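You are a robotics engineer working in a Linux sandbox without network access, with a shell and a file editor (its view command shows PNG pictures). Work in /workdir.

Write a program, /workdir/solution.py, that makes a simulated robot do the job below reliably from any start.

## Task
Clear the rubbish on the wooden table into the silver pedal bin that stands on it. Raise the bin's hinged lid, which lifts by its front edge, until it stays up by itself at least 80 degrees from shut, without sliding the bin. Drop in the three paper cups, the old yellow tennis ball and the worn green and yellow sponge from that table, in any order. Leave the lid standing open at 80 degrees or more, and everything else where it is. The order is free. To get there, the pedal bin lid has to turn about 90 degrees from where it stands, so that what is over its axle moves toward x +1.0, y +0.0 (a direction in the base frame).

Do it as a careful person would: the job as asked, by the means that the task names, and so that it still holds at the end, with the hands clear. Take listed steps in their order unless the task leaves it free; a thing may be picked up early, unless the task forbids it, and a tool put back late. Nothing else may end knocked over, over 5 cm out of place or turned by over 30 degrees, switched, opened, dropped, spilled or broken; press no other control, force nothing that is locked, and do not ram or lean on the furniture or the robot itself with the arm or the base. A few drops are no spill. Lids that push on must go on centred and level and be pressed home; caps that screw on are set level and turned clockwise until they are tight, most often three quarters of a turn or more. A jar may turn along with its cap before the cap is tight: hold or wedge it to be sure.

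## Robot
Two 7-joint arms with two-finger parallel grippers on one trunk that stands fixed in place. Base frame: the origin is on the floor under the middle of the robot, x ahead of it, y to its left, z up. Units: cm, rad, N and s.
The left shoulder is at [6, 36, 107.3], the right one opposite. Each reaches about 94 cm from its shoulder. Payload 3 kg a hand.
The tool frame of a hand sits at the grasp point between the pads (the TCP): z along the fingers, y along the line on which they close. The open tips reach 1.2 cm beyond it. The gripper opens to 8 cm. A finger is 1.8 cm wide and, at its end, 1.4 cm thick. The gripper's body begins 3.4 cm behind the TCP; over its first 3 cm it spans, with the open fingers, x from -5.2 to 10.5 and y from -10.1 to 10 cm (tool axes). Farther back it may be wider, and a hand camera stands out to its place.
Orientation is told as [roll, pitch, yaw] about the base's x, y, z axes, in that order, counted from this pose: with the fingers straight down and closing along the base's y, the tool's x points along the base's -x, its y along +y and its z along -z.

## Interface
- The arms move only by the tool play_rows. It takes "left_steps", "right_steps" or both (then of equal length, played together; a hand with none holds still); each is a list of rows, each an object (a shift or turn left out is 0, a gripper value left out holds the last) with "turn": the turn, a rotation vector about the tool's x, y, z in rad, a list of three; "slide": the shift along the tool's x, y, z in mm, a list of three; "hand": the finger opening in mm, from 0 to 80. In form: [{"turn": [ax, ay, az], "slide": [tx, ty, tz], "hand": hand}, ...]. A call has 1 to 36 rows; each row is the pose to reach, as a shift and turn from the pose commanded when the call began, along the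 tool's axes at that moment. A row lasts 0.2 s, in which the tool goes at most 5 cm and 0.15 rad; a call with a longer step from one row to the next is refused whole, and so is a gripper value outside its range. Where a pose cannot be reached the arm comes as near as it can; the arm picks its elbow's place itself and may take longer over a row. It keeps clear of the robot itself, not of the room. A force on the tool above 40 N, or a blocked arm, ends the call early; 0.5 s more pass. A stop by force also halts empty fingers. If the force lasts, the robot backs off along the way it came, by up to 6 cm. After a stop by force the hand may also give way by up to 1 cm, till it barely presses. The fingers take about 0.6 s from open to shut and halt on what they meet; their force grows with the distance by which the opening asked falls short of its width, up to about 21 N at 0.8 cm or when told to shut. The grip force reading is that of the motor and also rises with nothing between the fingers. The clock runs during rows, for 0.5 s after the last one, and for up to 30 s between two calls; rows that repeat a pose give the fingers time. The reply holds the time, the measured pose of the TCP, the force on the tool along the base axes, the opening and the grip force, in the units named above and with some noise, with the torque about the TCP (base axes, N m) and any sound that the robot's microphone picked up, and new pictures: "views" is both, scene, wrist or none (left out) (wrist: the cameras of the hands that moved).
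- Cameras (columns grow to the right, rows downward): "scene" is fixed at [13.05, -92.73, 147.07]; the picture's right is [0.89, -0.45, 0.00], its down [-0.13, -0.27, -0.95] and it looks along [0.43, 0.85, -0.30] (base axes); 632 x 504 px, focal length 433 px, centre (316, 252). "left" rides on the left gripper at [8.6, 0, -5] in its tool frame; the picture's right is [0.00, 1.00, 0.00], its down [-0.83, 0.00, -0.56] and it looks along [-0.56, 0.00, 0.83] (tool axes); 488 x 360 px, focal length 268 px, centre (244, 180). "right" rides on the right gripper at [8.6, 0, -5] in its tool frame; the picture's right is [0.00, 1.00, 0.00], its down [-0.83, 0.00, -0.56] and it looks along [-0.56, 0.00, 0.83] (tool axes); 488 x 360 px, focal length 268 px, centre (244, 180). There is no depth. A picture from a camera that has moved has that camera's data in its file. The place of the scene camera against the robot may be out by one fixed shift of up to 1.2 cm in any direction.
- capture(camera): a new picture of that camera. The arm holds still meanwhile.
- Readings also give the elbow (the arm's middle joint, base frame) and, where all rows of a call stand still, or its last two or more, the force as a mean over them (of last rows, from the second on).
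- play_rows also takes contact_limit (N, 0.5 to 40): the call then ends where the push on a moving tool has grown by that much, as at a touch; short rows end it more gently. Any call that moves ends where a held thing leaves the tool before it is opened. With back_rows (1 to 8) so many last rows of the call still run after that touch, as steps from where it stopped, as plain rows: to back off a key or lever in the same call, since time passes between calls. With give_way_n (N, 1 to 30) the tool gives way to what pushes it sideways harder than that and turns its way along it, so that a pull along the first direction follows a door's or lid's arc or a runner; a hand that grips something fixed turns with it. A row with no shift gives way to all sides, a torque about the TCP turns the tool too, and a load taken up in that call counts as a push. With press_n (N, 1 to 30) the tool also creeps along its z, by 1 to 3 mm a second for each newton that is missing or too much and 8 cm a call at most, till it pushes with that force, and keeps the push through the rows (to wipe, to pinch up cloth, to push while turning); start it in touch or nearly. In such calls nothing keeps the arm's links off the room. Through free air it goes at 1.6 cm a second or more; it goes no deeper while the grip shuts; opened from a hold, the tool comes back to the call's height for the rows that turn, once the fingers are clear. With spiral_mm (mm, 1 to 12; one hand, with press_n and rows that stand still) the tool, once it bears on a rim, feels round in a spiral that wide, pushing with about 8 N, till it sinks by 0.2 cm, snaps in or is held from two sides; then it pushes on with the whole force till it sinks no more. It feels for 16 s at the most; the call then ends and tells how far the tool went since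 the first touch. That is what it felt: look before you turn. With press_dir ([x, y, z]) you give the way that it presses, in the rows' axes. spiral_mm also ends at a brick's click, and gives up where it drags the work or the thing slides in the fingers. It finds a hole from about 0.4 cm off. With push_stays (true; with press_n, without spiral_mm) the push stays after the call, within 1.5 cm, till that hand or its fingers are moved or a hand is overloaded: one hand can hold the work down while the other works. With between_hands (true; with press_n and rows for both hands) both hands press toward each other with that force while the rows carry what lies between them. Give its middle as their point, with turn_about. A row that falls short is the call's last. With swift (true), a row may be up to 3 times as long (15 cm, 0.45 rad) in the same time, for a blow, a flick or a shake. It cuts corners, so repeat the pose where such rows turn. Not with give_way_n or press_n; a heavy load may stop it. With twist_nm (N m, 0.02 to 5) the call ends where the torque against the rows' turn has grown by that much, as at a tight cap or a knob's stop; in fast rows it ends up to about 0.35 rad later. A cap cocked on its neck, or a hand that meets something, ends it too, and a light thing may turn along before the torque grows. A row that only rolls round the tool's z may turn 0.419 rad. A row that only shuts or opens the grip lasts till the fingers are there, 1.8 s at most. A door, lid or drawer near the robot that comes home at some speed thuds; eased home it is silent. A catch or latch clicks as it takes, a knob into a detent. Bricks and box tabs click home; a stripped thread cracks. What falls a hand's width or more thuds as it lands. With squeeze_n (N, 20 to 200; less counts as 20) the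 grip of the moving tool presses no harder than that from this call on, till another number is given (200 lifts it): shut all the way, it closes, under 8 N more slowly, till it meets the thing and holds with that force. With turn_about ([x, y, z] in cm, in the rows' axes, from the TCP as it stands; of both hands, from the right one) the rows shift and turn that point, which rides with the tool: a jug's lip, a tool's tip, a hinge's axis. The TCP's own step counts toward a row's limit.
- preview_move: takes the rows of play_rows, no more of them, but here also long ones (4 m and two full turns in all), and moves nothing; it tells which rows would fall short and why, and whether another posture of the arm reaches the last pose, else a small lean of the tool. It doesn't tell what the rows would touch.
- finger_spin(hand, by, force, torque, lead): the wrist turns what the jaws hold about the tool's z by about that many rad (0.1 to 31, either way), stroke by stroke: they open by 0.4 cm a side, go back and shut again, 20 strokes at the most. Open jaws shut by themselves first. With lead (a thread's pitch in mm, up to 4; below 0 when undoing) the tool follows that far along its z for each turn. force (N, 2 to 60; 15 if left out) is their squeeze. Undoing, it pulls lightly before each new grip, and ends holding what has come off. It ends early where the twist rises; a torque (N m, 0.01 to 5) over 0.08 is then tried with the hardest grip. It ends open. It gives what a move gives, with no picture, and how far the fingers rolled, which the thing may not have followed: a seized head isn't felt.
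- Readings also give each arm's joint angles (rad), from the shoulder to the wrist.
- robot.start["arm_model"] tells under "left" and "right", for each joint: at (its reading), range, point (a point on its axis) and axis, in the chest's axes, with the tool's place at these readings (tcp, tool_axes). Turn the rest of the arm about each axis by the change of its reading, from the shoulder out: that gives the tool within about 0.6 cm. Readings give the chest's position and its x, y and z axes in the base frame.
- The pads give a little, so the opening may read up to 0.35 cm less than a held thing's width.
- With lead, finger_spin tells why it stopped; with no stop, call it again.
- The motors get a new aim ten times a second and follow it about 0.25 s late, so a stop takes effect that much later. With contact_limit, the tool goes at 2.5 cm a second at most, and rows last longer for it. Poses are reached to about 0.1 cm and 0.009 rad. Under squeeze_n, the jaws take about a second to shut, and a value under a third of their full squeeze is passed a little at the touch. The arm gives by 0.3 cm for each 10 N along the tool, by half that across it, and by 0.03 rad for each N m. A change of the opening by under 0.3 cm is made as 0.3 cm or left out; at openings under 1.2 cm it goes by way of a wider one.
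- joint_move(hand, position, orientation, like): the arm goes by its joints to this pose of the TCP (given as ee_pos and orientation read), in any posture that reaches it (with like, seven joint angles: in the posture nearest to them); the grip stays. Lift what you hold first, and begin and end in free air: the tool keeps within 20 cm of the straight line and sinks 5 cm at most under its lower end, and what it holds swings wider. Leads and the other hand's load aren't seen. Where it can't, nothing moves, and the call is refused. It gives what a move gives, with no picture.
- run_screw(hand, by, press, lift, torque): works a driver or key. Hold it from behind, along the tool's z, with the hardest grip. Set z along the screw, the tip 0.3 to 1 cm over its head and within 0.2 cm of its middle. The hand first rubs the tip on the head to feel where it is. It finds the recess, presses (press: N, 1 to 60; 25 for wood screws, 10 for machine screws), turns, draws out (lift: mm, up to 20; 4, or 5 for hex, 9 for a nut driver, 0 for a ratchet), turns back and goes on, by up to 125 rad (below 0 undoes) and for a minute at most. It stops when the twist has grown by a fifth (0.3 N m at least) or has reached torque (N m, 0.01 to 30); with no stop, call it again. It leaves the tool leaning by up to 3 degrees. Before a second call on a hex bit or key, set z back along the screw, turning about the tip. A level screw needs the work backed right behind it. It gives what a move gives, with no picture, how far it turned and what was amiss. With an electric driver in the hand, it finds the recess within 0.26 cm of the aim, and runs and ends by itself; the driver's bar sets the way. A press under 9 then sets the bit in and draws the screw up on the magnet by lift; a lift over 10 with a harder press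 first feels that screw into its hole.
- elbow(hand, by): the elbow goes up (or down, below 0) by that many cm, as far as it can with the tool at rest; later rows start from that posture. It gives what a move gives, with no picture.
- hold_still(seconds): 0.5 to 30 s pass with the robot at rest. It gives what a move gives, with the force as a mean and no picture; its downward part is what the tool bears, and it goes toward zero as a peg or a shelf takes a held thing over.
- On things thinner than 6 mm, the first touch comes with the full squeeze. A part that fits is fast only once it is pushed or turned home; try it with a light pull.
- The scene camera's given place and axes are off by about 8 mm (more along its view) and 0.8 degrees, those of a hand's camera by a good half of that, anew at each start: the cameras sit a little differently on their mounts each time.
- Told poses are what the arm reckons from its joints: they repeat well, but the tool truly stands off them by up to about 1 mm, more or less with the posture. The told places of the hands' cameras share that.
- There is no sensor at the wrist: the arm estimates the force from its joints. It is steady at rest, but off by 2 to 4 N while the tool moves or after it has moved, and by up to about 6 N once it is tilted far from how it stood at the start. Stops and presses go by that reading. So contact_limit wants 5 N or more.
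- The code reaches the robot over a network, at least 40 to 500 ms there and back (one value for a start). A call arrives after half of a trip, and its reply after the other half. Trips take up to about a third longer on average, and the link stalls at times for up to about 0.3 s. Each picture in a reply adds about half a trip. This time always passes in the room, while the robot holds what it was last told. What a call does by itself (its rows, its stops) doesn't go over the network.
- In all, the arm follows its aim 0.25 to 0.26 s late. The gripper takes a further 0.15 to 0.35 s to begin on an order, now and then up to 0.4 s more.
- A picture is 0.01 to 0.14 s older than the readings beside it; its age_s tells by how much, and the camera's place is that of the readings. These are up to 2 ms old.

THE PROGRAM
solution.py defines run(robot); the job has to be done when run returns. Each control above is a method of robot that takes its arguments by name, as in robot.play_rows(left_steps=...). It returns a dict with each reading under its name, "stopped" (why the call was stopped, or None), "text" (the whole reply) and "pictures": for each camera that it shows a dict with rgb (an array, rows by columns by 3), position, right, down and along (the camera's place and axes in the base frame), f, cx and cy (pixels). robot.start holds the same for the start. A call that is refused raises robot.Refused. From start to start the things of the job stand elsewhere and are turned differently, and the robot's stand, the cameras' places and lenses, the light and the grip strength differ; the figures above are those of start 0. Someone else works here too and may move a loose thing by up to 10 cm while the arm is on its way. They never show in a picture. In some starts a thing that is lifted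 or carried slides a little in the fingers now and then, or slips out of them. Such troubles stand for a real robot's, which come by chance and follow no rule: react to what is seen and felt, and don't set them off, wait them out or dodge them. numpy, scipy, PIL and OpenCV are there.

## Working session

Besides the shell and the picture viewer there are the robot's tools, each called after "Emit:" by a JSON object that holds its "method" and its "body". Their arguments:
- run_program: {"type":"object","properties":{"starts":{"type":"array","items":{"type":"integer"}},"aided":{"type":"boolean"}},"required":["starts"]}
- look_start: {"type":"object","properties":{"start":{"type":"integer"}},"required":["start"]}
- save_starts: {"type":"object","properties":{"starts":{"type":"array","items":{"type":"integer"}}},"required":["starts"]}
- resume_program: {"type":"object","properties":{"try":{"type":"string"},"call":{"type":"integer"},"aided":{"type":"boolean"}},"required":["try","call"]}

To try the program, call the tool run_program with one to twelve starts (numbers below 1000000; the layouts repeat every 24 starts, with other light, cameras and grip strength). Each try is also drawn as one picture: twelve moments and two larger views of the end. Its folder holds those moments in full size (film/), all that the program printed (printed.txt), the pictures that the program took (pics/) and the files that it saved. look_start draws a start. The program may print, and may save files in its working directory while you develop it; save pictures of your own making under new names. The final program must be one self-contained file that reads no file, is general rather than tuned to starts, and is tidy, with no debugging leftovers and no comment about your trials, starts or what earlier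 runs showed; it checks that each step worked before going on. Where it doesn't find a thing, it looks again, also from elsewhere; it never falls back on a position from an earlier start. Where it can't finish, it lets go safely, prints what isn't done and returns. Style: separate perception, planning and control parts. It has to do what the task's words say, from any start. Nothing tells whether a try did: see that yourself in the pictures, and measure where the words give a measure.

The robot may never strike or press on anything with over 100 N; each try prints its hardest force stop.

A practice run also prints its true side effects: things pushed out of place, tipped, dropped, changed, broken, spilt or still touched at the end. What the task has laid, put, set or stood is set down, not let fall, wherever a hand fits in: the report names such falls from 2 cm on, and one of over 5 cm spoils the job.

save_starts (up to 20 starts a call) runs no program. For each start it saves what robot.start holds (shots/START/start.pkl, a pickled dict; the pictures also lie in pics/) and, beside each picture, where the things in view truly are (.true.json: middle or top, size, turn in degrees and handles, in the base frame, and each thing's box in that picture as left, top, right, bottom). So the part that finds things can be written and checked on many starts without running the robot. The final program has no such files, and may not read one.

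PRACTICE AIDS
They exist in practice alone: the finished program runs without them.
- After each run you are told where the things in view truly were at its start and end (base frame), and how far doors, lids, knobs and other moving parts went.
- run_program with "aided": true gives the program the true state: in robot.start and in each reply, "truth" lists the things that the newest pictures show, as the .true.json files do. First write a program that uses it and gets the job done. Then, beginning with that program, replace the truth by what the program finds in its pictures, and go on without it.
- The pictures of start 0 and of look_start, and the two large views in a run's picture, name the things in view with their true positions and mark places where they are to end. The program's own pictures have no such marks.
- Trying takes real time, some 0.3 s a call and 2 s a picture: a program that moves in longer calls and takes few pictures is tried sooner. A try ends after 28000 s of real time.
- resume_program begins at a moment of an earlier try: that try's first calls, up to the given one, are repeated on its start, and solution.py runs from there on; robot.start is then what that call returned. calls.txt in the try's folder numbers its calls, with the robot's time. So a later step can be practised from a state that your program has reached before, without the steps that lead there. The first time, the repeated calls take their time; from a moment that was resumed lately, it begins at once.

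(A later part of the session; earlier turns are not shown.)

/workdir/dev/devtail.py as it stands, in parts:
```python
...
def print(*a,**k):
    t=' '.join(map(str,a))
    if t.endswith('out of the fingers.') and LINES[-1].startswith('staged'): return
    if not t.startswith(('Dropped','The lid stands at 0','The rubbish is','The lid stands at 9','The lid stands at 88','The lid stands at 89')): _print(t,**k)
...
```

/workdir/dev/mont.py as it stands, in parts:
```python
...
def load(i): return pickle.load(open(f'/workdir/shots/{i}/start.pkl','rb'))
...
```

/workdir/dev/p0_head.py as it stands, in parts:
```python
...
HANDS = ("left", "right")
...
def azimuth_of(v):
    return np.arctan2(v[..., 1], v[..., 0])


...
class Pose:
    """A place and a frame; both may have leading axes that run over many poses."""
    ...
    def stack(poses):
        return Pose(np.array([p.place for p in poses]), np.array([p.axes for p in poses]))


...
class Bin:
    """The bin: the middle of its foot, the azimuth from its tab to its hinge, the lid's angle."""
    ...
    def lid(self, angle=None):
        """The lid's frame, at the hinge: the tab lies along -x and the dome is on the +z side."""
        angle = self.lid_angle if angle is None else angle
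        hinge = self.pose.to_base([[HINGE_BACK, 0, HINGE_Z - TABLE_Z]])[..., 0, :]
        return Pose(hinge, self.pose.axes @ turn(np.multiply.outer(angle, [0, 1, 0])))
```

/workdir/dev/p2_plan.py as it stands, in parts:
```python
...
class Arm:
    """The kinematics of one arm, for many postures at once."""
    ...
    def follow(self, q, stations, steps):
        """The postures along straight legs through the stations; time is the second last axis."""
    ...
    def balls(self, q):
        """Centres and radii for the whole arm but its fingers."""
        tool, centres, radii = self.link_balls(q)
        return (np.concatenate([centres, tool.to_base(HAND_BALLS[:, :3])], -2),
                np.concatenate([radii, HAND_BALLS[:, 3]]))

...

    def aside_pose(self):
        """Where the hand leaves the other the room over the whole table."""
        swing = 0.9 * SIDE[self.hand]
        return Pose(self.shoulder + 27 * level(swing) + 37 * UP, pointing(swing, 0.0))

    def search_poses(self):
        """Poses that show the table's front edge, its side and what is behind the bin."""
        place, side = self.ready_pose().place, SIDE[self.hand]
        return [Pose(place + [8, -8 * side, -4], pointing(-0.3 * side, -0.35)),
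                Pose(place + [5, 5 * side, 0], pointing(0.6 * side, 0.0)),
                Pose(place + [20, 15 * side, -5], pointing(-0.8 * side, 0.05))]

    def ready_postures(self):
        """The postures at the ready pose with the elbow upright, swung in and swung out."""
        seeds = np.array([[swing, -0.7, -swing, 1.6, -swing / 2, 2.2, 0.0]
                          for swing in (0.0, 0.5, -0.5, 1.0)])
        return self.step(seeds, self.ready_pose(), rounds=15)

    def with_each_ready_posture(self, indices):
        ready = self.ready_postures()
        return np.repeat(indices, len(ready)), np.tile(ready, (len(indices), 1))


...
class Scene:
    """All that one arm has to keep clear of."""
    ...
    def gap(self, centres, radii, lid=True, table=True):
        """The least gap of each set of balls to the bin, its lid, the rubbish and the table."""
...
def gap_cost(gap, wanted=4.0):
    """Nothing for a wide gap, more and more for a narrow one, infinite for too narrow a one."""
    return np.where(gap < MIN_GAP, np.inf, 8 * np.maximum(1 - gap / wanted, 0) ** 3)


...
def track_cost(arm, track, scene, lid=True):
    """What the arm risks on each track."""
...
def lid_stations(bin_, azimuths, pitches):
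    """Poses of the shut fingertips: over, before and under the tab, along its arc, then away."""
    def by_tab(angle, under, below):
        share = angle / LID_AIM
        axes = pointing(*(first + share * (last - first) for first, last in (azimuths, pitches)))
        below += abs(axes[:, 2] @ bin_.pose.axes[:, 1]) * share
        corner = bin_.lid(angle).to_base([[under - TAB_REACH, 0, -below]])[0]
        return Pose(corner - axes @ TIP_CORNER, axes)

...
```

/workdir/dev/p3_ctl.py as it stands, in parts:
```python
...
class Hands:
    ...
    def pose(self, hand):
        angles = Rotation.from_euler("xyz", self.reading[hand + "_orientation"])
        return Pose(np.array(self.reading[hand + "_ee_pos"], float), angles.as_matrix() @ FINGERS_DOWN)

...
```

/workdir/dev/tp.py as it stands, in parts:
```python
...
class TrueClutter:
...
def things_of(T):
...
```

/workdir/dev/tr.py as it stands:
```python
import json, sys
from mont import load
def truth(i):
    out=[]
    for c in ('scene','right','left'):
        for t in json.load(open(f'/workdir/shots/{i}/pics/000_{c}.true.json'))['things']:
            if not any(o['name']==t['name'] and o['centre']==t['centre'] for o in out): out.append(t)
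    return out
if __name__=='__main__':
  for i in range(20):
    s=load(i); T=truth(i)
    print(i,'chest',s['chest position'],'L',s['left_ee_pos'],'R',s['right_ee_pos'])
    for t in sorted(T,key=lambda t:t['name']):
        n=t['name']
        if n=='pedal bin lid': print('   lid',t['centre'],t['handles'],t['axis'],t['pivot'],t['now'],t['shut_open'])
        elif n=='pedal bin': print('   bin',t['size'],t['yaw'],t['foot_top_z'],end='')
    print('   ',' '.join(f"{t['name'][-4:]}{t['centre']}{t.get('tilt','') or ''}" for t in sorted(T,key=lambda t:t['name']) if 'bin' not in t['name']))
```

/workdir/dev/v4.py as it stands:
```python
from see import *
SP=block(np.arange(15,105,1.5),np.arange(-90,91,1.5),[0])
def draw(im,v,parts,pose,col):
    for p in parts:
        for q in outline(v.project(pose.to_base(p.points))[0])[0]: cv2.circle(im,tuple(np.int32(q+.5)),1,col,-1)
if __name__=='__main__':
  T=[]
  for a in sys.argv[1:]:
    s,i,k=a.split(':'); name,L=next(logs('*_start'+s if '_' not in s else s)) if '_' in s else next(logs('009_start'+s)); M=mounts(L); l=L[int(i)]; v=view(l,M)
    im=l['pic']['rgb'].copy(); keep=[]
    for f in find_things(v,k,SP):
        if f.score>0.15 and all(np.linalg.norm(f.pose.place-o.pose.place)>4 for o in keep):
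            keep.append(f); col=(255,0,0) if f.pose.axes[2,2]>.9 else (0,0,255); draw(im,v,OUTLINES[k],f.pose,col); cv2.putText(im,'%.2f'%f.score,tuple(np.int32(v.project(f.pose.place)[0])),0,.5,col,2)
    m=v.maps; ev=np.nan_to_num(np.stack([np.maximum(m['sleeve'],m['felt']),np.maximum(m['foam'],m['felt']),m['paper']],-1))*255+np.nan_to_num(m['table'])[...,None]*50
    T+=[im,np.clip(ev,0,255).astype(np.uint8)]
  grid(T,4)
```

```bash
cd /workdir/dev; cat p1_see.py
```

```text
# ======================================================================================
# Perception
#
# Every thing is made of convex parts of one colour each. A pose fits a picture as well as each
# part's colour is found just inside the part's outline and not just outside it.
# ======================================================================================

OUTLINE_MARKS = 48
# The least score that counts as a find.
FOUND = {"cup": 0.33, "ball": 0.2, "sponge": 0.45, "bin": 0.15, "tab": 0.4}


def ring(radius, *heights):
    return np.vstack([radius * COMPASS + z * UP for z in heights])


def block(*ranges):
    return np.array(list(product(*ranges)), float)


@dataclass
class Part:
    """The hull of some points, its colour, and how far to either side of its outline to look."""
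    points: np.ndarray
    colour: str
    reach: float = 2.0


def cup_part(low, high, colour):
    return Part(np.vstack([ring(cup_radius(z), z) for z in (low, high)]), colour)


BALL = Part(BALL_RADIUS * np.vstack([ring(np.cos(a), np.sin(a)) for a in np.linspace(-1.4, 1.4, 9)]), "felt")
SPONGE = Part(np.vstack([corner * (SPONGE_HALF - [0.8, 0.8, 0]) + 0.8 * COMPASS[::3]
                         for corner in block((-1, 1), (-1, 1), (-1, 1))]), "foam")
WHOLE = {"cup": cup_part(-5.6, 5.6, "cup"), "ball": BALL, "sponge": SPONGE}
BANDS = {"cup": [cup_part(-5.6, -3.6, "paper"), cup_part(-3.6, 3.0, "sleeve"), cup_part(3.0, 5.6, "paper")],
         "ball": [BALL], "sponge": [SPONGE]}
BIN_PARTS = [Part(ring(12.65, 0.1, 1.2), "dark", 0.9),
             Part(ring(12.1, BIN_HEIGHT - 1.25, BIN_HEIGHT - 0.5), "dark", 0.9),
             Part(block((-17.4, -12.2), (-4.5, 4.5), (3.0, 4.0)), "dark", 1.3)]
LID_PARTS = [Part(block((-TAB_REACH, -24.8), (-TAB_WIDTH / 2, TAB_WIDTH / 2), (0, 0.55)), "dark", 0.9),
             Part(ring(BIN_RADIUS, 0.0, 0.3) - [12.2, 0, 0], "edge", 0.5)]

# How each kind can rest: its middle's height, its axes, and the turn that brings it back on itself.
CUP_TAPER = np.arctan2(CUP_MOUTH - CUP_FOOT, CUP_HEIGHT)
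RESTS = {"cup": [(CUP_HEIGHT / 2, np.eye(3), 0), (CUP_HEIGHT / 2, turn([np.pi, 0, 0]), 0),
                 ((CUP_MOUTH + CUP_FOOT) / 2, turn([0, np.pi / 2 - CUP_TAPER, 0]), 2 * np.pi)],
         "ball": [(BALL_RADIUS, np.eye(3), 0)],
         "sponge": [(SPONGE_HALF[2], np.eye(3), np.pi), (SPONGE_HALF[1], turn([np.pi / 2, 0, 0]), np.pi)]}


@dataclass
class Calibration:
    """How far a camera sits off its told place, in the tool's axes, and the table's colour as it sees it."""
    mount: tuple = (0.0, 0.0, 0.0)
    wood: tuple = (0.13, -0.24, 4.8)


def colours_of(rgb):
    """Each pixel's redness and blueness against its green, and its lightness, as logarithms."""
    red, green, blue = np.moveaxis(np.log(cv2.GaussianBlur(np.float32(rgb), (0, 0), 0.7) + 6), -1, 0)
    return np.stack([red - green, blue - green, (red + green + blue) / 3], -1)


def colour_maps(colours, wood):
    """How much each pixel looks like each surface. Colours are taken against the table's own."""
    def over(value, low, high):
        return np.clip((value - low) / (high - low), 0, 1)

    alike = np.abs(colours - wood)[..., :2].max(-1) < 0.06
    if alike.sum() > 2000:
        wood = np.median(colours[alike], axis=0)
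    r, b, light = np.moveaxis(colours - wood, -1, 0)
    paper = over(b - r, 0.05, 0.17) * over(b - r, 0.44, 0.34) * over(light, -1.2, -0.8)
    brown = over(r, 0.03, 0.1) * over(r, 0.4, 0.28) * over(r - b, 0.03, 0.15)
    navy = over(light, -0.45, -0.75) * over(r, -0.5, -0.35) * over(np.hypot(r, b), 0.05, 0.1)
    return {"paper": paper, "cup": np.maximum.reduce([paper, brown, navy]),
            "sleeve": 1.8 * brown + 0.5 * navy,
            "felt": over(b, -0.4, -0.9) * over(r, -0.03, -0.1),
            "foam": over(r + b, -0.14, -0.3) * over(r, 0.14, 0.08) * over(np.abs(b + 0.3), 0.55, 0.4),
            "table": over(np.hypot(r, b), 0.13, 0.07) * over(light, -1.3, -1.0),
            "plastic": over(light, -0.1, -0.4) * over(b - r, 0.08, 0.2),
            "dark": -light / 0.5, "edge": light / 0.2}


def outline(pixels):
    """Evenly spaced marks on the hull of each set of pixels, and the outward normals there."""
    corners = np.take_along_axis(pixels, np.argmax(pixels @ COMPASS[:, :2].T, -2)[..., None], -2)
    sides = np.roll(corners, -1, -2) - corners
    lengths = np.linalg.norm(sides, axis=-1) + 1e-9
    ends = np.cumsum(lengths, -1)
    spots = (np.arange(OUTLINE_MARKS) + 0.5) / OUTLINE_MARKS * ends[..., -1:]
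    side = (spots[..., None] > ends[..., None, :]).sum(-1)
    along = np.take_along_axis(sides / lengths[..., None], side[..., None], -2)
    past = spots - np.take_along_axis(ends - lengths, side, -1)
    marks = np.take_along_axis(corners, side[..., None], -2) + past[..., None] * along
    return marks, along @ [[0, -1], [1, 0]]


def sample(image, pixels):
    """The image's values at those pixels, and NaN outside it."""
    return ndimage.map_coordinates(image, np.moveaxis(pixels, -1, 0)[::-1], order=1, cval=np.nan)


class View:
    """A picture of a hand's camera."""

    def __init__(self, picture, tool, opening, calibration):
        self.tool, self.opening = tool, opening
        self.camera = Pose(picture["position"] + tool.axes @ calibration.mount,
                           np.stack([picture["right"], picture["down"], picture["along"]], -1))
        self.focal, self.centre = picture["f"], np.array([picture["cx"], picture["cy"]]) - 0.5
        self.colours = colours_of(picture["rgb"])
        self.maps = colour_maps(self.colours, calibration.wood)

    def project(self, points):
        """The pixels and the depths of points."""
        own = self.camera.to_own(points)
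        depth = np.maximum(own[..., 2], 1.0)
        return self.centre + self.focal * own[..., :2] / depth[..., None], depth

    def covered_by(self, points):
        mask = np.zeros(self.maps["table"].shape, np.uint8)
        pixels = np.clip(self.project(points)[0], -9999, 9999).round().astype(np.int32)
        return cv2.fillConvexPoly(mask, cv2.convexHull(pixels), 1) > 0

    def shows(self, points):
        """Whether nearly all of the points are within the picture and clear of the fingers."""
        return np.isfinite(sample(self.maps["table"], self.project(points)[0])).mean() > 0.9

    def without_fingers(self):
        for side in (-1, 1):
            finger = np.vstack([block((-1.1, 1.1), (-0.1, 1.5), [1.3]), block((-1.2, 1.2), (0, 3), [-3.4])])
            hidden = self.covered_by(self.tool.to_base((finger + [0, self.opening / 2, 0]) * [1, side, 1]))
            for image in self.maps.values():
                image[hidden] = np.nan
        return self

    def fit(self, parts, poses):
        """How well each pose fits, up to 1. What is out of sight counts only if it is much."""
        total = 0
        for part in parts:
            pixels, depth = self.project(poses.to_base(part.points))
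            marks, normals = outline(pixels)
            reach = part.reach * self.focal / depth.mean(-1)[..., None, None]
            steps = np.array([np.maximum(share * reach, 1.0) * normals for share in (0.08, 0.2, 0.5, 1.0)])
            image = self.maps[part.colour]
            contrast = np.clip(sample(image, marks - steps) - sample(image, marks + steps), -1, 1).mean(0)
            if part.colour == "edge":
                contrast = np.abs(contrast)
            seen = np.isfinite(contrast).sum(-1)
            total = total + np.nansum(contrast, -1) / np.maximum(seen, 0.7 * OUTLINE_MARKS)
        return total / len(parts)

    def fit_of(self, kind, poses):
        """How well a piece of rubbish fits. Of a cup's white ends, one may be hidden behind the other."""
        whole = self.fit([WHOLE[kind]], poses)
        if kind != "cup":
            return whole
        foot, sleeve, mouth = (self.fit([band], poses) for band in BANDS[kind])
        return (whole + np.maximum(foot, mouth) + sleeve / 2) / 2

    def agreement(self, parts, pose):
        """The pixels that the parts cover at that pose, and how well the worst colour agrees there.

        A colour that is due on few pixels only gets the benefit of the doubt.
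        """
        painted = np.full(self.maps["table"].shape, "", object)
        for part in sorted(parts, key=lambda part: -np.linalg.norm(
                pose.to_base(part.points).mean(0) - self.camera.place)):
            painted[self.covered_by(pose.to_base(part.points))] = part.colour
        found = [self.maps[colour][painted == colour] for colour in {part.colour for part in parts}]
        doubt = 50 + 0.15 * (painted != "").sum()
        return painted != "", min((np.nansum(f) + doubt) / (np.isfinite(f).sum() + doubt) for f in found)


def climb(score, starts, steps, rounds=9):
    """From each start, the nearby parameters of highest score, and that score."""
    moves = np.array(list(product(*[(0, -step, step) if step else (0,) for step in steps])))
    for shrink in 0.67 ** np.arange(rounds):
        tries = starts[:, None] + shrink * moves
        scores = score(tries)
        starts = tries[np.arange(len(tries)), scores.argmax(1)]
    return starts, scores.max(1)


def search(score, grid, steps, spacing, count):
    """The peaks of score, best first, climbed from the best rows of grid that lie well apart."""
    scores = np.concatenate([score(chunk) for chunk in np.array_split(grid, len(grid) // 1000 + 1)])
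    starts = []
    while len(starts) < count and scores.max() > -np.inf:
        starts.append(grid[scores.argmax()])
        scores[np.linalg.norm(grid[:, :2] - starts[-1][:2], axis=1) < spacing] = -np.inf
    peaks, scores = climb(score, np.array(starts), steps)
    order = np.argsort(-scores)
    return peaks[order], scores[order]


def find_mount(views):
    """How far a camera sits off its told place, in the tool's axes, by where it sees the finger pads."""
    def pads(view):
        across = view.opening / 2 + np.array([0.05, 0.97])
        return [Part(block((-0.87, 0.87), side * across, (-0.42, 1.12)), "dark", 0.25) for side in (-1, 1)]

    def score(mounts):
        return sum(view.fit(pads(view), view.tool.shifted(-mounts @ view.tool.axes.T)) for view in views)

    span = np.linspace(-1.4, 1.4, 15)
    return search(score, block(span, span, span), [0.12] * 3, 0.1, 4)[0][0]


def on_table(parameters, height):
    """The places of parameters that begin with x and y."""
    return np.concatenate([parameters[..., :2], np.full_like(parameters[..., :1], TABLE_Z + height)], -1)


def find_wood(view):
    """The table's colour, from a view that shows much of it."""
    pixels = view.project(block(np.arange(25, 85), np.arange(-60, 60), [TABLE_Z]))[0]
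    return np.nanmedian([sample(plane, pixels) for plane in np.moveaxis(view.colours, -1, 0)], axis=1)


def bin_of(parameters):
    return Bin(on_table(parameters, 0.0), parameters[..., 2], parameters[..., 3])


def bin_fit(views, parameters, body_parts, lid_parts):
    bins = bin_of(parameters)
    fits = [len(parts) * view.fit(parts, poses) for view in views
            for parts, poses in ((body_parts, bins.pose), (lid_parts, bins.lid())) if parts]
    return sum(fits) / len(views) / len(body_parts + lid_parts)


def find_bin(views):
    """The bin, taken to be shut, and how well it fits: first its place, then its heading."""
    grid = block(np.arange(35, 100), np.arange(-50, 51), [0], [0])
    places = search(lambda p: bin_fit(views, p, BIN_PARTS[:2], []), grid, [0.5, 0.5, 0, 0], 3, 6)[0]
    grid = np.vstack([places + [0, 0, heading, 0] for heading in np.radians(np.arange(-180, 180, 4))])
    peaks, scores = search(lambda p: bin_fit(views, p, BIN_PARTS, LID_PARTS[:1]), grid,
                           [0.3, 0.3, 0.03, 0], 1, 3)
    return bin_of(peaks[0]), scores[0]


def refind_bin(views, bin_, radius, swing=0.0):
    """The bin anew, within that distance of where it was and turned by a few swings, and its fit."""
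    span = np.linspace(-radius, radius, 2 * int(radius / 0.7) + 1)
    grid = block(span, span, [0], [0]) + [*bin_.foot[:2], bin_.heading, bin_.lid_angle]
    peaks, scores = search(lambda p: bin_fit(views, p, BIN_PARTS, LID_PARTS), grid,
                           [0.35, 0.35, swing, 0], 1, 3)
    return bin_of(peaks[0]), scores[0]


def find_tab(view, bin_):
    """The bin as a close view of its shut lid's tab places it, or None."""
    span = np.arange(-2.5, 2.6, 0.4)
    grid = block(span, span, [0], [0]) + [*bin_.foot[:2], bin_.heading, 0]
    tab = [replace(LID_PARTS[0], colour="plastic")]
    peaks, scores = search(lambda p: bin_fit([view], p, [], tab), grid, [0.2, 0.2, 0, 0], 1, 3)
    return bin_of(peaks[0]) if scores[0] > FOUND["tab"] else None


def mouth_is_open(views, bin_):
    """Whether the black inside of the bin shows where the shut lid would be."""
    mouth = bin_.pose.to_base(ring(BIN_RADIUS - 2, BIN_HEIGHT))
    return np.nanmedian(np.concatenate([view.maps["dark"][view.covered_by(mouth)] for view in views])) > 1.5


def find_lid_angle(views, bin_):
    degrees = np.arange(20, 100, 0.5) if mouth_is_open(views, bin_) else np.arange(0, 40, 0.5)
    grid = block(bin_.foot[:1], bin_.foot[1:2], [bin_.heading], np.radians(degrees))
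    return grid[bin_fit(views, grid, [], LID_PARTS).argmax(), 3]


def find_things(view, kind, spots, rests, strictness=1.0):
    """The things of that kind that rest in one of these ways over these spots of the table, best first."""
    candidates = []
    for height, axes, period in rests:
        def poses(parameters):
            return Pose(on_table(parameters, height), turn(parameters[..., 2:] * UP) @ axes)

        likely = spots[sample(view.maps[WHOLE[kind].colour], view.project(on_table(spots, height))[0]) > 0.3]
        if len(likely):
            grid = np.vstack([likely + yaw * UP for yaw in np.arange(0, period + 0.1, np.pi / 8)])
            steps = [0.6, 0.6, 0.15 if period else 0]
            for peak, fit in zip(*search(lambda p: view.fit_of(kind, poses(p)), grid, steps, 4, 8)):
                covered, share = view.agreement(BANDS[kind], poses(peak))
                candidates.append((Thing(kind, poses(peak), fit * share), covered))
    found, taken = [], False
    for thing, covered in sorted(candidates, key=lambda candidate: -candidate[0].score):
        if thing.score > strictness * FOUND[kind] and (covered & taken).sum() < 0.4 * covered.sum():
            found.append(thing)
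            taken = taken | covered
    return found


def in_sight(view, bin_, points):
    """For each point, whether the view looks down on it steeply enough and the bin doesn't hide it."""
    sights = view.camera.place + np.multiply.outer(np.linspace(0, 1, 25), points - view.camera.place)
    x, y, z = np.moveaxis(bin_.pose.to_own(sights), -1, 0)
    hidden = ((np.hypot(x, y) < BIN_RADIUS + 1) & (z < BIN_HEIGHT + 2)).any(0)
    return ~hidden & (unit(view.camera.place - points)[..., 2] > 0.56)


def views_of(thing, views, bin_):
    """Those of the views that show the whole of the thing."""
    points = thing.pose.to_base(WHOLE[thing.kind].points)
    return [view for view in views if view.shows(points) and in_sight(view, bin_, thing.pose.place)]


def find_rubbish(views, bin_):
    """The things that are found in a third or more of the views of them, each at its best sighting."""
    spots = block(np.arange(5, 105, 1.5), np.arange(-100, 100, 1.5), [0])
    spots = spots[np.hypot(spots[:, 0], np.abs(spots[:, 1]) - 30) < 104]
    sightings = []
    for view, kind in product(views, RUBBISH):
        for thing in find_things(view, kind, spots[in_sight(view, bin_, on_table(spots, 3.0))], RESTS[kind]):
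            if views_of(thing, [view], bin_):
                sightings.append((thing.score / np.sum((thing.pose.place - view.camera.place) ** 2), thing))
    groups = []
    for _, thing in sorted(sightings, key=lambda sighting: -sighting[0]):
        alike = [group for group in groups if group[0].kind == thing.kind and apart(group[0], thing) < 7]
        if alike:
            alike[0].append(thing)
        else:
            groups.append([thing])
    return [group[0] for group in groups if 3 * len(group) >= len(views_of(group[0], views, bin_))]


def find_leaning(views, bin_, thing):
    """The thing as it leans on another or lies on top of it, if the views agree much better on that."""
    kind, views = thing.kind, views_of(thing, views, bin_)

    def poses(parameters):
        axes = thing.pose.axes @ turn(parameters[..., 3:])
        height = np.abs(parameters[..., 2]) - (axes[..., 2, :] @ WHOLE[kind].points.T).min(-1)
        return Pose(on_table(parameters, 0.0) + height[..., None] * UP, axes)

    def score(parameters):
        return np.mean([view.fit_of(kind, poses(parameters)) for view in views], axis=0)

    start = np.array([[*thing.pose.place[:2], 0, 0, 0, 0]])
    resting = climb(score, start, [0.6, 0.6, 0, 0, 0, 0])[1][0]
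    if len(views) < 2 or resting > 0.6:
        return thing
    span = np.arange(-4, 5, 2)
    tilts = np.linspace(-np.pi, np.pi, 13) if kind == "cup" else [0]
    turns = {"cup": [0.15, 0.15, 0], "ball": [0, 0, 0], "sponge": [0.2, 0.2, 0.2]}[kind]
    grid = start + block(span, span, [0], tilts, tilts, [0])
    peaks, scores = search(score, grid, [1, 1, 1.5, *turns], 1, 3)
    return Thing(kind, poses(peaks[0]), scores[0]) if scores[0] > resting + 0.15 else thing


def find_again(view, thing):
    """The thing as the view shows it near its last place, resting as it did or otherwise; or None.

    Right where the thing is expected, a poorer fit will do.
    """
    span = np.arange(-6, 6.1, 1.0)
    spots = block(span, span, [0]) + [*thing.pose.place[:2], 0]
    rests = RESTS[thing.kind] + [(thing.pose.place[2] - TABLE_Z, thing.pose.axes, 0)]
    sightings = [seen for seen in find_things(view, thing.kind, spots, rests, strictness=0.7)
                 if seen.score > FOUND[thing.kind] or apart(seen, thing) < 1.5]
    return min(sightings, key=lambda seen: apart(seen, thing), default=None)


class Clutter:
    """What else stands on the table: the space over it that no view has seen to be empty."""
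    CELL = 2.0
    CORNER = np.array([0.0, -100.0, TABLE_Z + 1.0])
    SHAPE = (60, 100, 9)

    def __init__(self, views, bin_, things):
        cells = self.CORNER + self.CELL * np.moveaxis(np.indices(self.SHAPE), 0, -1)
        known = [bin_.pose.to_base(ring(BIN_RADIUS + 1.5, 0, BIN_HEIGHT + 4)),
                 bin_.pose.to_base(BIN_PARTS[2].points * 1.1)]
        known += [thing.pose.to_base(1.25 * WHOLE[thing.kind].points) for thing in things]
        seen, empty = False, False
        for view in views:
            bare = cv2.medianBlur(np.uint8(view.maps["table"] > 0.5), 7)
            clear_to = np.where(np.isnan(view.maps["table"]), np.nan, 999.0 * bare)
            for points in known:
                clear_to[view.covered_by(points) & (clear_to < 999)] = view.project(points)[1].max()
            pixels, depth = view.project(cells)
            limit = sample(clear_to, pixels.round())
            seen, empty = seen | np.isfinite(limit), empty | (depth < limit)
        filled = seen & ~empty
        self.field = self.CELL * np.where(filled, 0.5 - ndimage.distance_transform_edt(filled),
                                          ndimage.distance_transform_edt(~filled) - 0.5)

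    def distance(self, points):
        index = np.moveaxis((points - self.CORNER) / self.CELL, -1, 0)
        above = np.maximum(index[2] - self.SHAPE[2] + 1, 0) * self.CELL
        flat = ndimage.map_coordinates(self.field, index, order=1, mode="nearest")
        return np.where(above > 0, np.hypot(np.maximum(flat, 0), above), flat)
```

```bash
cd /workdir/dev; cat l2.py l1.py tp.py devtail.py latch.py t8.py
```

```text
import tp
from tp import *
import os
np.set_printoptions(precision=2,suppress=True,linewidth=170)
s=load(20); arms={h:Arm(h,s) for h in HANDS}
aside={h:a.follow(a.ready_postures()[0],[a.aside_pose()],[6])[-1] for h,a in arms.items()}
oth={h:arms[o].balls(aside[o] if sys.argv[1]=='aside' else arms[o].ready_postures()[0]) for h,o in (HANDS,HANDS[::-1])}
hd=np.radians(float(sys.argv[2]))
def work(p):
    b=Bin(np.array([*p,76.]),hd)
    L=[plan_lid(arms[h],Scene(b,[],TrueClutter(b.foot),oth[h])) for h in HANDS]
    return '/'.join('%4.1f'%r.cost if r else '   -' for r in L)
if __name__=='__main__':
    print(aside,[a.robot_gap if 0 else Scene(None,[],None,oth[h]).robot_gap(a,*a.balls(aside[h])) for h,a in arms.items()])
    from multiprocessing import Pool
    Y=range(-40,41,8); X=(50,55,60,65,75,85)
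    R=Pool(2).map(work,[(x,y) for x in X for y in Y]); print('   ',*['%9d'%y for y in Y])
    for i,x in enumerate(X): print(x,' ',*R[i*len(Y):(i+1)*len(Y)])
import tp
from tp import *
np.set_printoptions(precision=2,suppress=True,linewidth=170)
s=load(20); arms={h:Arm(h,s) for h in HANDS}; T=truth(20); things=things_of(T); bin_=bin_of(T)
oth={h:arms[o].balls(arms[o].ready_postures()[0]) for h,o in (HANDS,HANDS[::-1])}
for h,arm in arms.items():
    scene=Scene(bin_,things,TrueClutter(bin_.foot),oth[h])
    outward = azimuth_of(bin_.lid().place - arm.shoulder) - bin_.heading
    styles = list(product(np.radians([-20, -10, 0, 10, 20]), [0, 0.5 * outward, outward], np.radians([50, 58, 66]), np.radians([65, 80, 95])))
    routes = [lid_stations(bin_, bin_.heading + np.array(style[:2]), style[2:]) for style in styles]
    index, postures = arm.with_each_ready_posture(range(len(routes)))
    stations = [Pose.stack(poses)[index] for poses in zip(*routes)]
    track = arm.follow(postures, stations, [8, 4, 1] + [1] * 16 + [3, 5])
    c,r=arm.balls(track); st=arm.strain(track); g=scene.gap(c,r,False).min(-1); rg=scene.robot_gap(arm,c,r)
    print(h,arm.shoulder,'strain ok',(st<=1).sum(),np.sort(st)[:3],'gap ok',(g>.5).sum(),'robot ok',(rg.min(-1)>.5).sum(),np.sort(-rg.min(-1))[:3],'both',((st<=1)&(rg.min(-1)>.5)).sum())
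    i=st.argmin(); print(np.degrees(styles[index[i]]),postures[i]); print(track[i][[0,7,11,12,16,20,24,28,31,36]]); print(rg[i])
    print(arm.low,arm.high)
import sys,time
exec(open('p0_head.py').read()); exec(open('p2_plan.py').read())
from tr import truth, load
class TrueClutter:
    def __init__(s,foot): s.f=foot
    def distance(s,P):
        x,y,z=np.moveaxis(P-s.f,-1,0)
        return np.minimum.reduce([outside_by(abs(x+1)-11,abs(y+55)-17,z-16),outside_by(abs(x-12)-17,abs(y-62)-24,z-7),38-x])
def things_of(T):
    out=[]
    for t in T:
        n=t['name']
        if n=='paper cup':
            ax=np.eye(3)
            out.append(Thing('cup',Pose(np.array(t['centre']),ax)))
        elif n=='tennis ball': out.append(Thing('ball',Pose(np.array(t['centre']),np.eye(3))))
        elif n=='sponge':
            C=np.array(t['corners'])[:,:2]; e=[C[1]-C[0],C[2]-C[1]]; e=max(e,key=np.linalg.norm)
            out.append(Thing('sponge',Pose(np.array(t['centre']),turn(azimuth_of(e)*UP))))
    return out
def bin_of(T):
    b=[t for t in T if t['name']=='pedal bin'][0]
    return Bin(np.array([*b['centre'][:2],TABLE_Z]),0.0)
def describe(r):
    g=r.stations[2]; z=g.axes[:,2]
    return f"{r.hand[0]} c{r.cost:.1f} tilt{np.degrees(np.arccos(-z[2])):.0f} sw{r.posture[0]:.1f}"
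if __name__=='__main__':
  np.set_printoptions(precision=2,suppress=True,linewidth=170)
  for i in map(int,sys.argv[1:]):
    s=load(i); T=truth(i); things=things_of(T); b=bin_of(T)
    arms={h:Arm(h,s) for h in HANDS}
    if i==0: print(arms['left'].ready_postures(),arms['right'].ready_postures(),arms['left'].forward(arms['left'].ready_postures())[1][:,3])
    oth={h:arms[o].balls(arms[o].ready_postures()[0]) for h,o in (HANDS,HANDS[::-1])}
    t0=time.time()
    L=[plan_lid(arms[h],Scene(b,things,TrueClutter(b.foot),oth[h])) for h in HANDS]
    print(i,b.foot[:2],'lid',[r and round(r.cost,1) for r in L],'%.1fs'%(time.time()-t0))
    b.lid_angle=LID_AIM
    for t in sorted(things,key=lambda t:t.pose.place[0]):
        t0=time.time(); things=[x for x in things if x is not t]
        R=[plan_disposal(arms[h],Scene(b,things,TrueClutter(b.foot),oth[h]),t) for h in HANDS]
        print('    ',t.kind,t.pose.place[:2],[r and describe(r) for r in R],'%.1fs'%(time.time()-t0))


# ---- dev only
import pickle
class Spy:
    def __init__(s,robot):
        s.r=robot; s.start=robot.start; s.Refused=robot.Refused; s.n=0; s.last=robot.start; s.log=[]; s.rd=[]; s.q=[]
    def __getattr__(s,name):
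        def call(**kw):
            s.n+=1
            try: rep=getattr(s.r,name)(**kw)
            except s.Refused as e: print('   REFUSED',s.n,name,e); raise
            if 'time_s' in rep: s.last=rep
            s.rd.append('%d %s t%.1f %s L %s w%.2f f%.1f R %s w%.2f f%.1f %s'%(s.n,name,s.last['time_s'],next((str(kw[k][-1].get('hand',''))[:5] for k in kw if k.endswith('_steps')),''),np.round(s.last['left_ee_pos'],1),s.last['left_width'],s.last['left_finger_force'],np.round(s.last['right_ee_pos'],1),s.last['right_width'],s.last['right_finger_force'],'thud' if 'thud' in rep['text'] else ''))
            if 'time_s' in rep: s.q.append((s.n,name,rep['left_joint angles'],rep['right_joint angles']))
            notes=[l for l in rep['text'].split('\n') if l and not l.startswith(('left_','right_','chest','time_s','taken')) and 'joints allow' not in l and 'every row' not in l and not l.startswith('heard: thud') and not l.startswith(('stops so far','stopped in'))]
            if notes or rep['stopped']: print('   [%d %s]'%(s.n,name),(rep['stopped'] or '')[:90],notes or '',LINES[-1:] if rep['stopped'] else '')
            for c,p in (rep.get('pictures') or {}).items():
                import inspect
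                fs=[f.function for f in inspect.stack()]
                tag=next((t for f,t in (('calibrate','cal'),('measure_lid','lidlook'),('approach','look'),('raise_lid','overtab'),('look_from','wide'),('table_views','survey')) if f in fs),'')
                if c!='scene': s.log.append(dict(n=s.n,cam=c,pic=p,tag=tag,truth=rep.get('truth'),pos=s.last[c+'_ee_pos'],ori=s.last[c+'_orientation'],width=s.last[c+'_width']))
            return rep
        return call
_run=run
_print=print
LINES=[]
def print(*a,**k):
    t=' '.join(map(str,a))
    if t.endswith('out of the fingers.') and LINES[-1].startswith('staged'): return
    if not t.startswith(('Dropped','The lid stands at 0','The rubbish is','The lid stands at 9','The lid stands at 88','The lid stands at 89')): _print(t,**k)
_approach=Job.approach
def approach(self,route,thing):
    t,g=_approach(self,route,thing)
    arm=self.arms[route.hand]; tr=arm.follow(route.posture,route.stations[:3],[8,7,2]); q=self.hands.posture(route.hand); sc=self.scene(route.hand,thing)
    gp=lambda q:sc.gap(*arm.link_balls(q)[1:])
    dq='dq%.2f gap%.1f/%.1f sh%.2f sw%.1f'%(np.abs(tr[-1]-q).max(),gp(tr[-1]),gp(q),np.hypot(tr[:,1],np.cos(tr[:,2])).min(),route.posture[0]); LINES.append('POST '+dq)
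    if np.abs(tr[-1]-q).max()>.3 or gp(q)<1.5: print('  ',thing.kind,dq)
    LINES.append('%s %s up%.1f s%.2f/%.2f d%.1f %s c%.1f n%d tilt%.0f o%.1f'%(t.kind,t.pose.place[:2].round(1),t.pose.axes[2,2],thing.score,t.score,apart(t,thing),route.hand,route.cost,self.hands.robot.n,np.degrees(np.arccos(min(1,-g.axes[2,2]))),route.opening))
    if route.cost>6 or t.pose.axes[2,2]<.9 or min(t.score,thing.score)<.42: print('  ',LINES[-1])
    return t,g
Job.approach=approach
_raise=Job.raise_lid
def raise_lid(self,route):
    b=self.bin.foot; _raise(self,route); LINES.append('bin %s %s %.1f %s'%(b[:2].round(1),self.bin.foot[:2].round(1),np.degrees(self.bin.heading),route.hand))
Job.raise_lid=raise_lid
def run(robot):
    robot=Spy(robot)
    try: _run(robot)
    finally:
        pickle.dump(robot.q,open('q.pkl','wb')); pickle.dump(robot.log,open('log.pkl','wb')); open('rd.txt','w').write('\n'.join(robot.rd)+'\n'); open('lines.txt','w').write('\n'.join(LINES)+'\n')

def _tell(self,hand,tag):
    f=self.hands.reading[hand+'_contact_force']; tq=self.hands.reading[hand+'_wrist_torque']
    r=self.hands.robot.capture(camera=hand)
    _print(tag,self.hands.pose(hand).place.round(1),f,tq,[(x['name'][-10:],x['centre'],x.get('now'),x.get('tilt')) for x in r['truth'] if 'left latch' in x['name'] or 'cup' in x['name'] and abs(x['centre'][1]+36)<9])
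_go=Job.go
def go(self,hand,stations,way_out,**o):
    if len(stations)!=2: return _go(self,hand,stations,way_out,**o)
    grasp=stations[1]
    for d in (3,2,1.2,.8,.4,0):
        self.hands.move(hand,[grasp.backed(d)],pace=1.0); _tell(self,hand,'back%.1f'%d)
    self.hands.grip(hand,0.0); _tell(self,hand,'gripped')
    for k in (2,4,6,8,10,13):
        self.hands.move(hand,[grasp.shifted(k*UP)]); _tell(self,hand,'up%d'%k)
    raise SystemExit
Job.go=go
_r2=run
def run(robot):
    try: _r2(robot)
    except SystemExit: pass
from t5 import *
import os
def prep(name,L):
    f='/workdir/dev/cache2_%s.pkl'%name
    if os.path.exists(f): return pickle.load(open(f,'rb'))
    M=mounts(L) if not any(l['tag']=='cal' for l in L) else {h:(find_mount([View(l['pic'],toolpose(l),l['width'],Calibration()) for l in L if l['cam']==h and l['tag']=='cal']),0) for h in HANDS}
    M={h:(M[h][0],find_wood(View(l['pic'],toolpose(l),l['width'],Calibration()))) for h in HANDS for l in [[l for l in L if l['cam']==h and l['tag']=='survey'][0]]}
    vs=[view(l,M) for l in L if l['tag']=='survey'][:2]; vl=[view(l,M) for l in L if l['tag']=='lidlook']
    b,s=find_bin(vs); b2,s=refind_bin(vs+vl[:2],b,2.5,0.03)
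    r=(M,b2.foot,b2.heading); pickle.dump(r,open(f,'wb')); return r
if __name__=='__main__':
  T=[]
  for name,L in logs(sys.argv[1]):
    M,foot,hd=prep(name,L); b2=Bin(foot,hd); tb=truth_bin(name)
    l=[l for l in L if l['tag']=='overtab'][0]; v=view(l,M)
    b3,s=refind_bin([v],b2,2.5); print(name,(b2.foot-tb)[:2],(b3.foot-tb)[:2],s.round(2),M[l['cam']][0])
    im=cv2.resize(l['pic']['rgb'],None,fx=2,fy=2)
    for b,col in ((b3,(255,0,0)),(Bin(tb,0.),(0,255,0))):
      for parts,pose in ((BIN_PARTS,b.pose),(LID_PARTS,b.lid())):
        for p in parts:
          for q in outline(v.project(pose.to_base(p.points))[0])[0]: cv2.circle(im,tuple(np.int32(2*q+1)),1,col,-1)
    T.append(im[:560,170:810])
  grid(T[:9],3)
def spots_in_sight(v,b):
    spots = block(np.arange(5, 105, 1.5), np.arange(-100, 100, 1.5), [0])
    spots = spots[np.hypot(spots[:, 0], np.abs(spots[:, 1]) - 30) < 104]
    return spots[in_sight(v, b, on_table(spots, 3.0))]
```

```bash
cd /workdir/dev; cat > l3.py <<'E'
import tp
from tp import *
np.set_printoptions(precision=2,suppress=True,linewidth=170)
s=load(20); arms={h:Arm(h,s) for h in HANDS}; T=truth(20); things=things_of(T)
aside={h:a.follow(a.ready_postures()[0],[a.aside_pose()],[6])[-1] for h,a in arms.items()}
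oth={h:arms[o].balls(aside[o]) for h,o in (HANDS,HANDS[::-1])}
def work(p):
  out=[]
  bin_=Bin(np.array([*p,76.]),0.)
  for h,arm in arms.items():
    scene=Scene(bin_,[],TrueClutter(bin_.foot),oth[h])
    outward = azimuth_of(bin_.lid().place - arm.shoulder) - bin_.heading
    styles = list(product(np.radians([-45,-30,-15, 0, 15, 30,45]), [0, 0.5 * outward, outward], np.radians([34,42,50, 58, 66]), np.radians([65, 80, 95])))
    routes = [lid_stations(bin_, bin_.heading + np.array(style[:2]), style[2:]) for style in styles]
    index, postures = arm.with_each_ready_posture(range(len(routes)))
    stations = [Pose.stack(poses)[index] for poses in zip(*routes)]
    track = arm.follow(postures, stations, [8, 4, 1] + [1] * 16 + [3, 5])
    odd=(np.subtract(styles, [0, 0, 1.05, 1.4]) ** 2 @ [4, 1, 4, 1])[index]
    cost = track_cost(arm, track, scene, lid=False)+gap_cost(scene.gap(*arm.balls(track[:, :12])).min(-1), 2.0)
    o=np.argsort(cost+odd)[:3]
    out.append('%s %s n%d '%(p,h,np.isfinite(cost).sum())+' | '.join('%s sw%.1f c%.1f+%.1f'%(np.degrees(styles[index[i]]).round(),postures[i][0],cost[i],odd[i]) for i in o if cost[i]<np.inf))
  return '\n'.join(out)
if __name__=='__main__':
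    from multiprocessing import Pool
    for r in Pool(2).imap(work,[(60,-25),(60,-27),(58,-25),(62,-25),(65,-24),(65,-32),(60,-32),(55,-32),(60,25),(65,32),(85,0),(85,-24),(55,0),(50,-24)]): print(r)
E
time python3 l3.py
```

```text
(60, -25) left n42 [  0. -43.  50.  80.] sw0.7 c1.5+0.7 | [  0. -43.  58.  80.] sw0.7 c1.7+0.6 | [-15. -43.  58.  80.] sw0.7 c1.5+0.8
(60, -25) right n120 [-15.   0.  34.  65.] sw0.5 c2.1+1.2 | [-15.   0.  34.  80.] sw0.5 c2.2+1.1 | [-15.   5.  34.  65.] sw0.5 c2.1+1.2
(60, -27) left n0 
(60, -27) right n96 [-15.   0.  34.  65.] sw0.5 c2.5+1.2 | [-15.   4.  34.  65.] sw0.5 c2.5+1.2 | [-15.   8.  34.  65.] sw0.5 c2.5+1.2
(58, -25) left n113 [  0. -22.  50.  80.] sw0.7 c1.4+0.3 | [-15. -43.  50.  80.] sw0.7 c0.7+1.0 | [  0. -22.  50.  80.] sw0.5 c1.4+0.3
(58, -25) right n81 [-30.   0.  34.  80.] sw0.7 c2.3+1.9 | [-30.   0.  34.  65.] sw0.7 c2.2+2.0 | [-30.   5.  34.  80.] sw0.7 c2.3+1.9
(62, -25) left n0 
(62, -25) right n168 [-15.   0.  34.  80.] sw0.7 c1.6+1.1 | [-15.   5.  34.  80.] sw0.7 c1.7+1.1 | [-15.   0.  34.  65.] sw0.7 c1.6+1.2
(65, -24) left n3 [-45. -40.  34.  80.] sw0.7 c5.5+3.8 | [-45. -40.  50.  80.] sw0.7 c6.2+3.1 | [-45. -40.  42.  80.] sw0.7 c6.1+3.4
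(65, -24) right n231 [-15.   0.  34.  80.] sw0.7 c1.1+1.1 | [ 0.  0. 34. 80.] sw0.7 c1.4+0.8 | [ 0.  5. 34. 80.] sw0.7 c1.4+0.8
(65, -32) left n0 
(65, -32) right n192 [ 0.  2. 34. 80.] sw-0.5 c1.9+0.8 | [-15.   0.  34.  80.] sw0.7 c1.7+1.1 | [-15.   2.  34.  80.] sw0.7 c1.7+1.1
(60, -32) left n0 
(60, -32) right n61 [-30.   0.  34.  65.] sw0.5 c2.9+2.0 | [-30.   2.  34.  65.] sw0.5 c2.9+2.0 | [-30.   3.  34.  65.] sw0.5 c2.9+2.0
(55, -32) left n0 
(55, -32) right n5 [-45.   4.  34.  80.] sw0.7 c6.1+3.3 | [-45.   0.  34.  65.] sw0.7 c6.0+3.4 | [-45.   2.  34.  65.] sw0.7 c6.0+3.4
(60, 25) left n114 [15.  0. 34. 65.] sw0.5 c2.1+1.2 | [15.  0. 34. 80.] sw0.5 c2.2+1.1 | [15. -5. 34. 65.] sw0.5 c2.1+1.2
(60, 25) right n39 [ 0. 43. 50. 80.] sw0.7 c1.6+0.7 | [ 0. 43. 58. 80.] sw0.7 c1.7+0.6 | [15. 43. 58. 80.] sw0.7 c1.5+0.8
(65, 32) left n189 [ 0. -2. 34. 80.] sw-0.5 c1.9+0.8 | [15.  0. 34. 80.] sw0.7 c1.7+1.1 | [15. -2. 34. 80.] sw0.7 c1.7+1.1
(65, 32) right n0 
(85, 0) left n2 [-45.   0.  58.  80.] sw-0.5 c6.0+2.5 | [-45. -21.  50.  80.] sw0.5 c6.2+2.7
(85, 0) right n1 [45. 21. 50. 80.] sw-0.5 c5.8+2.7
(85, -24) left n0 
(85, -24) right n0 
(55, 0) left n268 [ 0.  0. 50. 80.] sw0.7 c0.4+0.1 | [ 0.  0. 50. 65.] sw0.7 c0.4+0.2 | [  0. -15.  50.  80.] sw0.7 c0.5+0.2
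(55, 0) right n268 [ 0.  0. 50. 80.] sw0.7 c0.4+0.1 | [ 0.  0. 50. 65.] sw0.7 c0.4+0.2 | [ 0. 15. 50. 80.] sw0.7 c0.5+0.2
(50, -24) left n207 [-15. -23.  42.  80.] sw0.7 c0.3+0.8 | [-15.   0.  42.  80.] sw0.7 c0.5+0.7 | [-15. -23.  42.  65.] sw0.7 c0.3+0.9
(50, -24) right n42 [-45.   0.  34.  80.] sw0.7 c5.0+3.3 | [-45.   0.  34.  65.] sw0.7 c4.9+3.4 | [-45.   6.  34.  65.] sw0.7 c4.9+3.4
real	0m55.448s
user	1m34.327s
sys	0m11.287s
```

```bash
cd /workdir/dev; python3 - <<'E'
s=open('p2_plan.py').read()
old='''        below += abs(axes[:, 2] @ bin_.pose.axes[:, 1]) * share
'''
new='''        under -= abs(axes[:, 1] @ bin_.pose.axes[:, 0]) * (1 - share)
        below += abs(axes[:, 2] @ bin_.pose.axes[:, 1]) * share
'''
assert old in s; s=s.replace(old,new)
old='''    styles = list(product(np.radians([-20, -10, 0, 10, 20]), [0, 0.5 * outward, outward],
                          np.radians([50, 58, 66]), np.radians([65, 80, 95])))
'''
new='''    styles = list(product(np.radians(range(-30, 31, 10)), [0, 0.5 * outward, outward],
                          np.radians(range(34, 67, 8)), np.radians([65, 80, 95])))
'''
assert old in s; s=s.replace(old,new)
open('p2_plan.py','w').write(s)
E
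time python3 l2.py ready 0
```

```text
{'left': array([-0.3 , -0.63, -0.27,  1.61, -0.19,  2.14,  0.28]), 'right': array([-0.3 , -0.63, -0.27,  1.61, -0.19,  2.14,  0.28])} [np.float64(14.993202978798923), np.float64(15.011826012821462)]
          -40       -32       -24       -16        -8         0         8        16        24        32        40
50      -/   -    -/   -  2.1/   -  0.9/ 3.0  0.7/ 1.5  0.8/ 0.8  1.5/ 0.7  3.0/ 0.9    -/ 2.1    -/   -    -/   -
55      -/   -    -/   -  3.1/ 4.3  0.8/ 2.6  0.6/ 1.3  0.6/ 0.6  1.3/ 0.7  2.6/ 0.8  4.3/ 3.3    -/   -    -/   -
60      -/ 4.5    -/ 4.9    -/ 3.1  0.9/ 1.9  0.7/ 0.9  0.5/ 0.5  0.9/ 0.7  1.9/ 0.9  3.1/   -  4.9/   -  4.5/   -
65      -/ 2.8    -/ 2.7    -/ 2.1  1.3/ 1.2  0.7/ 0.6  0.6/ 0.6  0.6/ 0.7  1.2/ 1.3  2.2/   -  2.7/   -  2.8/   -
75      -/ 1.1    -/ 1.1    -/ 0.8    -/ 0.7  3.0/ 0.6  1.1/ 1.1  0.6/ 3.0  0.7/   -  0.8/   -  1.1/   -  1.1/   -
85      -/ 2.5    -/ 2.3    -/   -    -/ 2.2    -/ 2.9    -/   -  2.4/   -  2.2/   -    -/   -  2.3/   -  2.5/   -
real	3m40.247s
user	5m54.429s
sys	0m46.947s
```

```bash
cd /workdir/dev; python3 - <<'E'
s=open('p2_plan.py').read()
a=s.index('    def aside_pose(self):'); b=s.index('    def search_poses(self):')
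open('p2_plan.py','w').write(s[:a]+s[b:])
E
python3 - <<'E'
from tr import truth
for i in (22,20):
    for t in truth(i):
        print(i,{k:v for k,v in t.items() if k in ('name','centre','size','now','turn','top')})
E
ls /workdir/runs 2>/dev/null | tail -5; ls /workdir; sed -n 1,40p t5.py; cat g6.py
```

```text
22 {'name': 'pedal bin lid', 'centre': [69.9, -5.0, 112.3], 'now': -0.0}
22 {'name': 'paper cup', 'centre': [57.5, -25.0, 81.6], 'size': [9.0, 8.8, 11.2]}
22 {'name': 'pedal bin', 'centre': [70.0, -5.0, 93.2], 'size': [25.0, 25.0, 34.5]}
22 {'name': 'paper cup', 'centre': [59.5, 20.7, 81.6], 'size': [9.0, 8.8, 11.2]}
22 {'name': 'paper cup', 'centre': [63.5, -36.7, 81.6], 'size': [9.0, 8.8, 11.2]}
22 {'name': 'tennis ball', 'centre': [86.4, 15.9, 79.3], 'size': [6.6, 6.6, 6.6]}
22 {'name': 'sponge', 'centre': [41.0, 31.6, 77.6]}
20 {'name': 'pedal bin lid', 'centre': [59.9, -25.0, 112.3], 'now': -0.0}
20 {'name': 'paper cup', 'centre': [45.3, -44.9, 81.6], 'size': [9.0, 8.8, 11.2]}
20 {'name': 'pedal bin', 'centre': [60.0, -25.0, 93.2], 'size': [25.0, 25.0, 34.5]}
20 {'name': 'paper cup', 'centre': [69.4, 3.6, 81.6], 'size': [9.0, 8.8, 11.2]}
20 {'name': 'paper cup', 'centre': [64.5, -53.5, 81.6], 'size': [9.0, 8.8, 11.2]}
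20 {'name': 'tennis ball', 'centre': [85.8, -3.3, 79.3], 'size': [6.6, 6.6, 6.6]}
20 {'name': 'sponge', 'centre': [36.1, 9.4, 77.6]}
043_start743
045_start20
045_start22
046_start22
047_start22
dev
pics
runs
shots
solution.py
start0
from see import *
from v4 import draw
import re
def truth_bin(name):
    import json
    lay=int(name.split('start')[1])%24
    for f in glob.glob('/workdir/shots/%d/pics/*.true.json'%lay):
        for t in json.load(open(f)) if isinstance(json.load(open(f)),list) else json.load(open(f)).get('things',[]):
            if t['name']=='pedal bin': return np.array([*t['centre'][:2],76.])
if __name__=='__main__':
  T=[]
  for name,L in logs(sys.argv[1]):
    M={h:(find_mount([View(l['pic'],toolpose(l),l['width']) for l in L if l['cam']==h and l['tag']=='cal']),0) for h in HANDS}
    tb=truth_bin(name)
    vs=[view(l,M) for l in L if l['tag']=='survey'][:2]
    b,s=find_bin(vs); print(name,'err',b.foot-tb,np.degrees(b.heading).round(1),s.round(2))
    LL=[l for l in L if l['tag']=='lidlook']
    for i in range(0,len(LL),2):
        v2=[view(l,M) for l in LL[i:i+2]]
        A=np.arange(0,100,0.5); g=np.array([[*b.foot[:2],b.heading,a] for a in np.radians(A)])
        f=bin_fit(v2,g,[],LID_PARTS); f1=bin_fit(v2,g,[],LID_PARTS[:1]); f2=bin_fit(v2,g,[],LID_PARTS[1:])
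        far=np.abs(A-A[f.argmax()])>8
        mouth=b.pose.to_base(ring(BIN_RADIUS - 2, BIN_HEIGHT))
        print('   best %.1f %.2f second %.1f %.2f | at0 %.2f | tab %.1f %.2f edge %.1f %.2f'%(A[f.argmax()],f.max(),A[far][f[far].argmax()],f[far].max(),f[0],A[f1.argmax()],f1.max(),A[f2.argmax()],f2.max()),'mouth',[np.nanmedian(v.maps['dark'][v.covered_by(mouth)]).round(1) for v in v2])
        if i==0:
            for l,v in zip(LL[:2],v2):
                im=l['pic']['rgb'].copy(); draw(im,v,LID_PARTS,b.lid(np.radians(A[f.argmax()])),(255,0,0)); draw(im,v,BIN_PARTS,b.pose,(0,255,0)); T.append(im)
    for l in [l for l in L if l['tag']=='overtab'][:1]:
        v=view(l,M); b2,s2=refind_bin([v],b,2.5); print('   over err',b2.foot-tb,s2.round(2))
        im=l['pic']['rgb'].copy(); draw(im,v,LID_PARTS[:1],b2.lid(),(255,0,0)); draw(im,v,BIN_PARTS,b2.pose,(0,255,0)); T.append(im)
  grid(T[:12],3)
from t8 import *
name,L=next(logs(sys.argv[1])); M,foot,hd=prep(name,L); b=Bin(foot,hd,LID_AIM); print(M)
d=lambda t:t and (t.kind,t.pose.place.round(1).tolist(),t.pose.axes[2,2].round(2),round(float(t.score),2))
T=[]
for l in [l for l in L if l['tag']=='look']:
    v=view(l,M); span=np.arange(-9,9.1,1.); spots=block(span,span,[0])+[*l['pos'][:2],0]
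    r=[[d(t) for t in find_things(v,'cup',spots,[r])] for r in RESTS['cup']]
    print(l['n'],l['cam'],l['pos'],r)
    if l['cam']=='right': T.append(cv2.putText(l['pic']['rgb'].copy(),str(l['n']),(5,20),0,.7,(255,0,0),2))
grid(T[:9],3)
```

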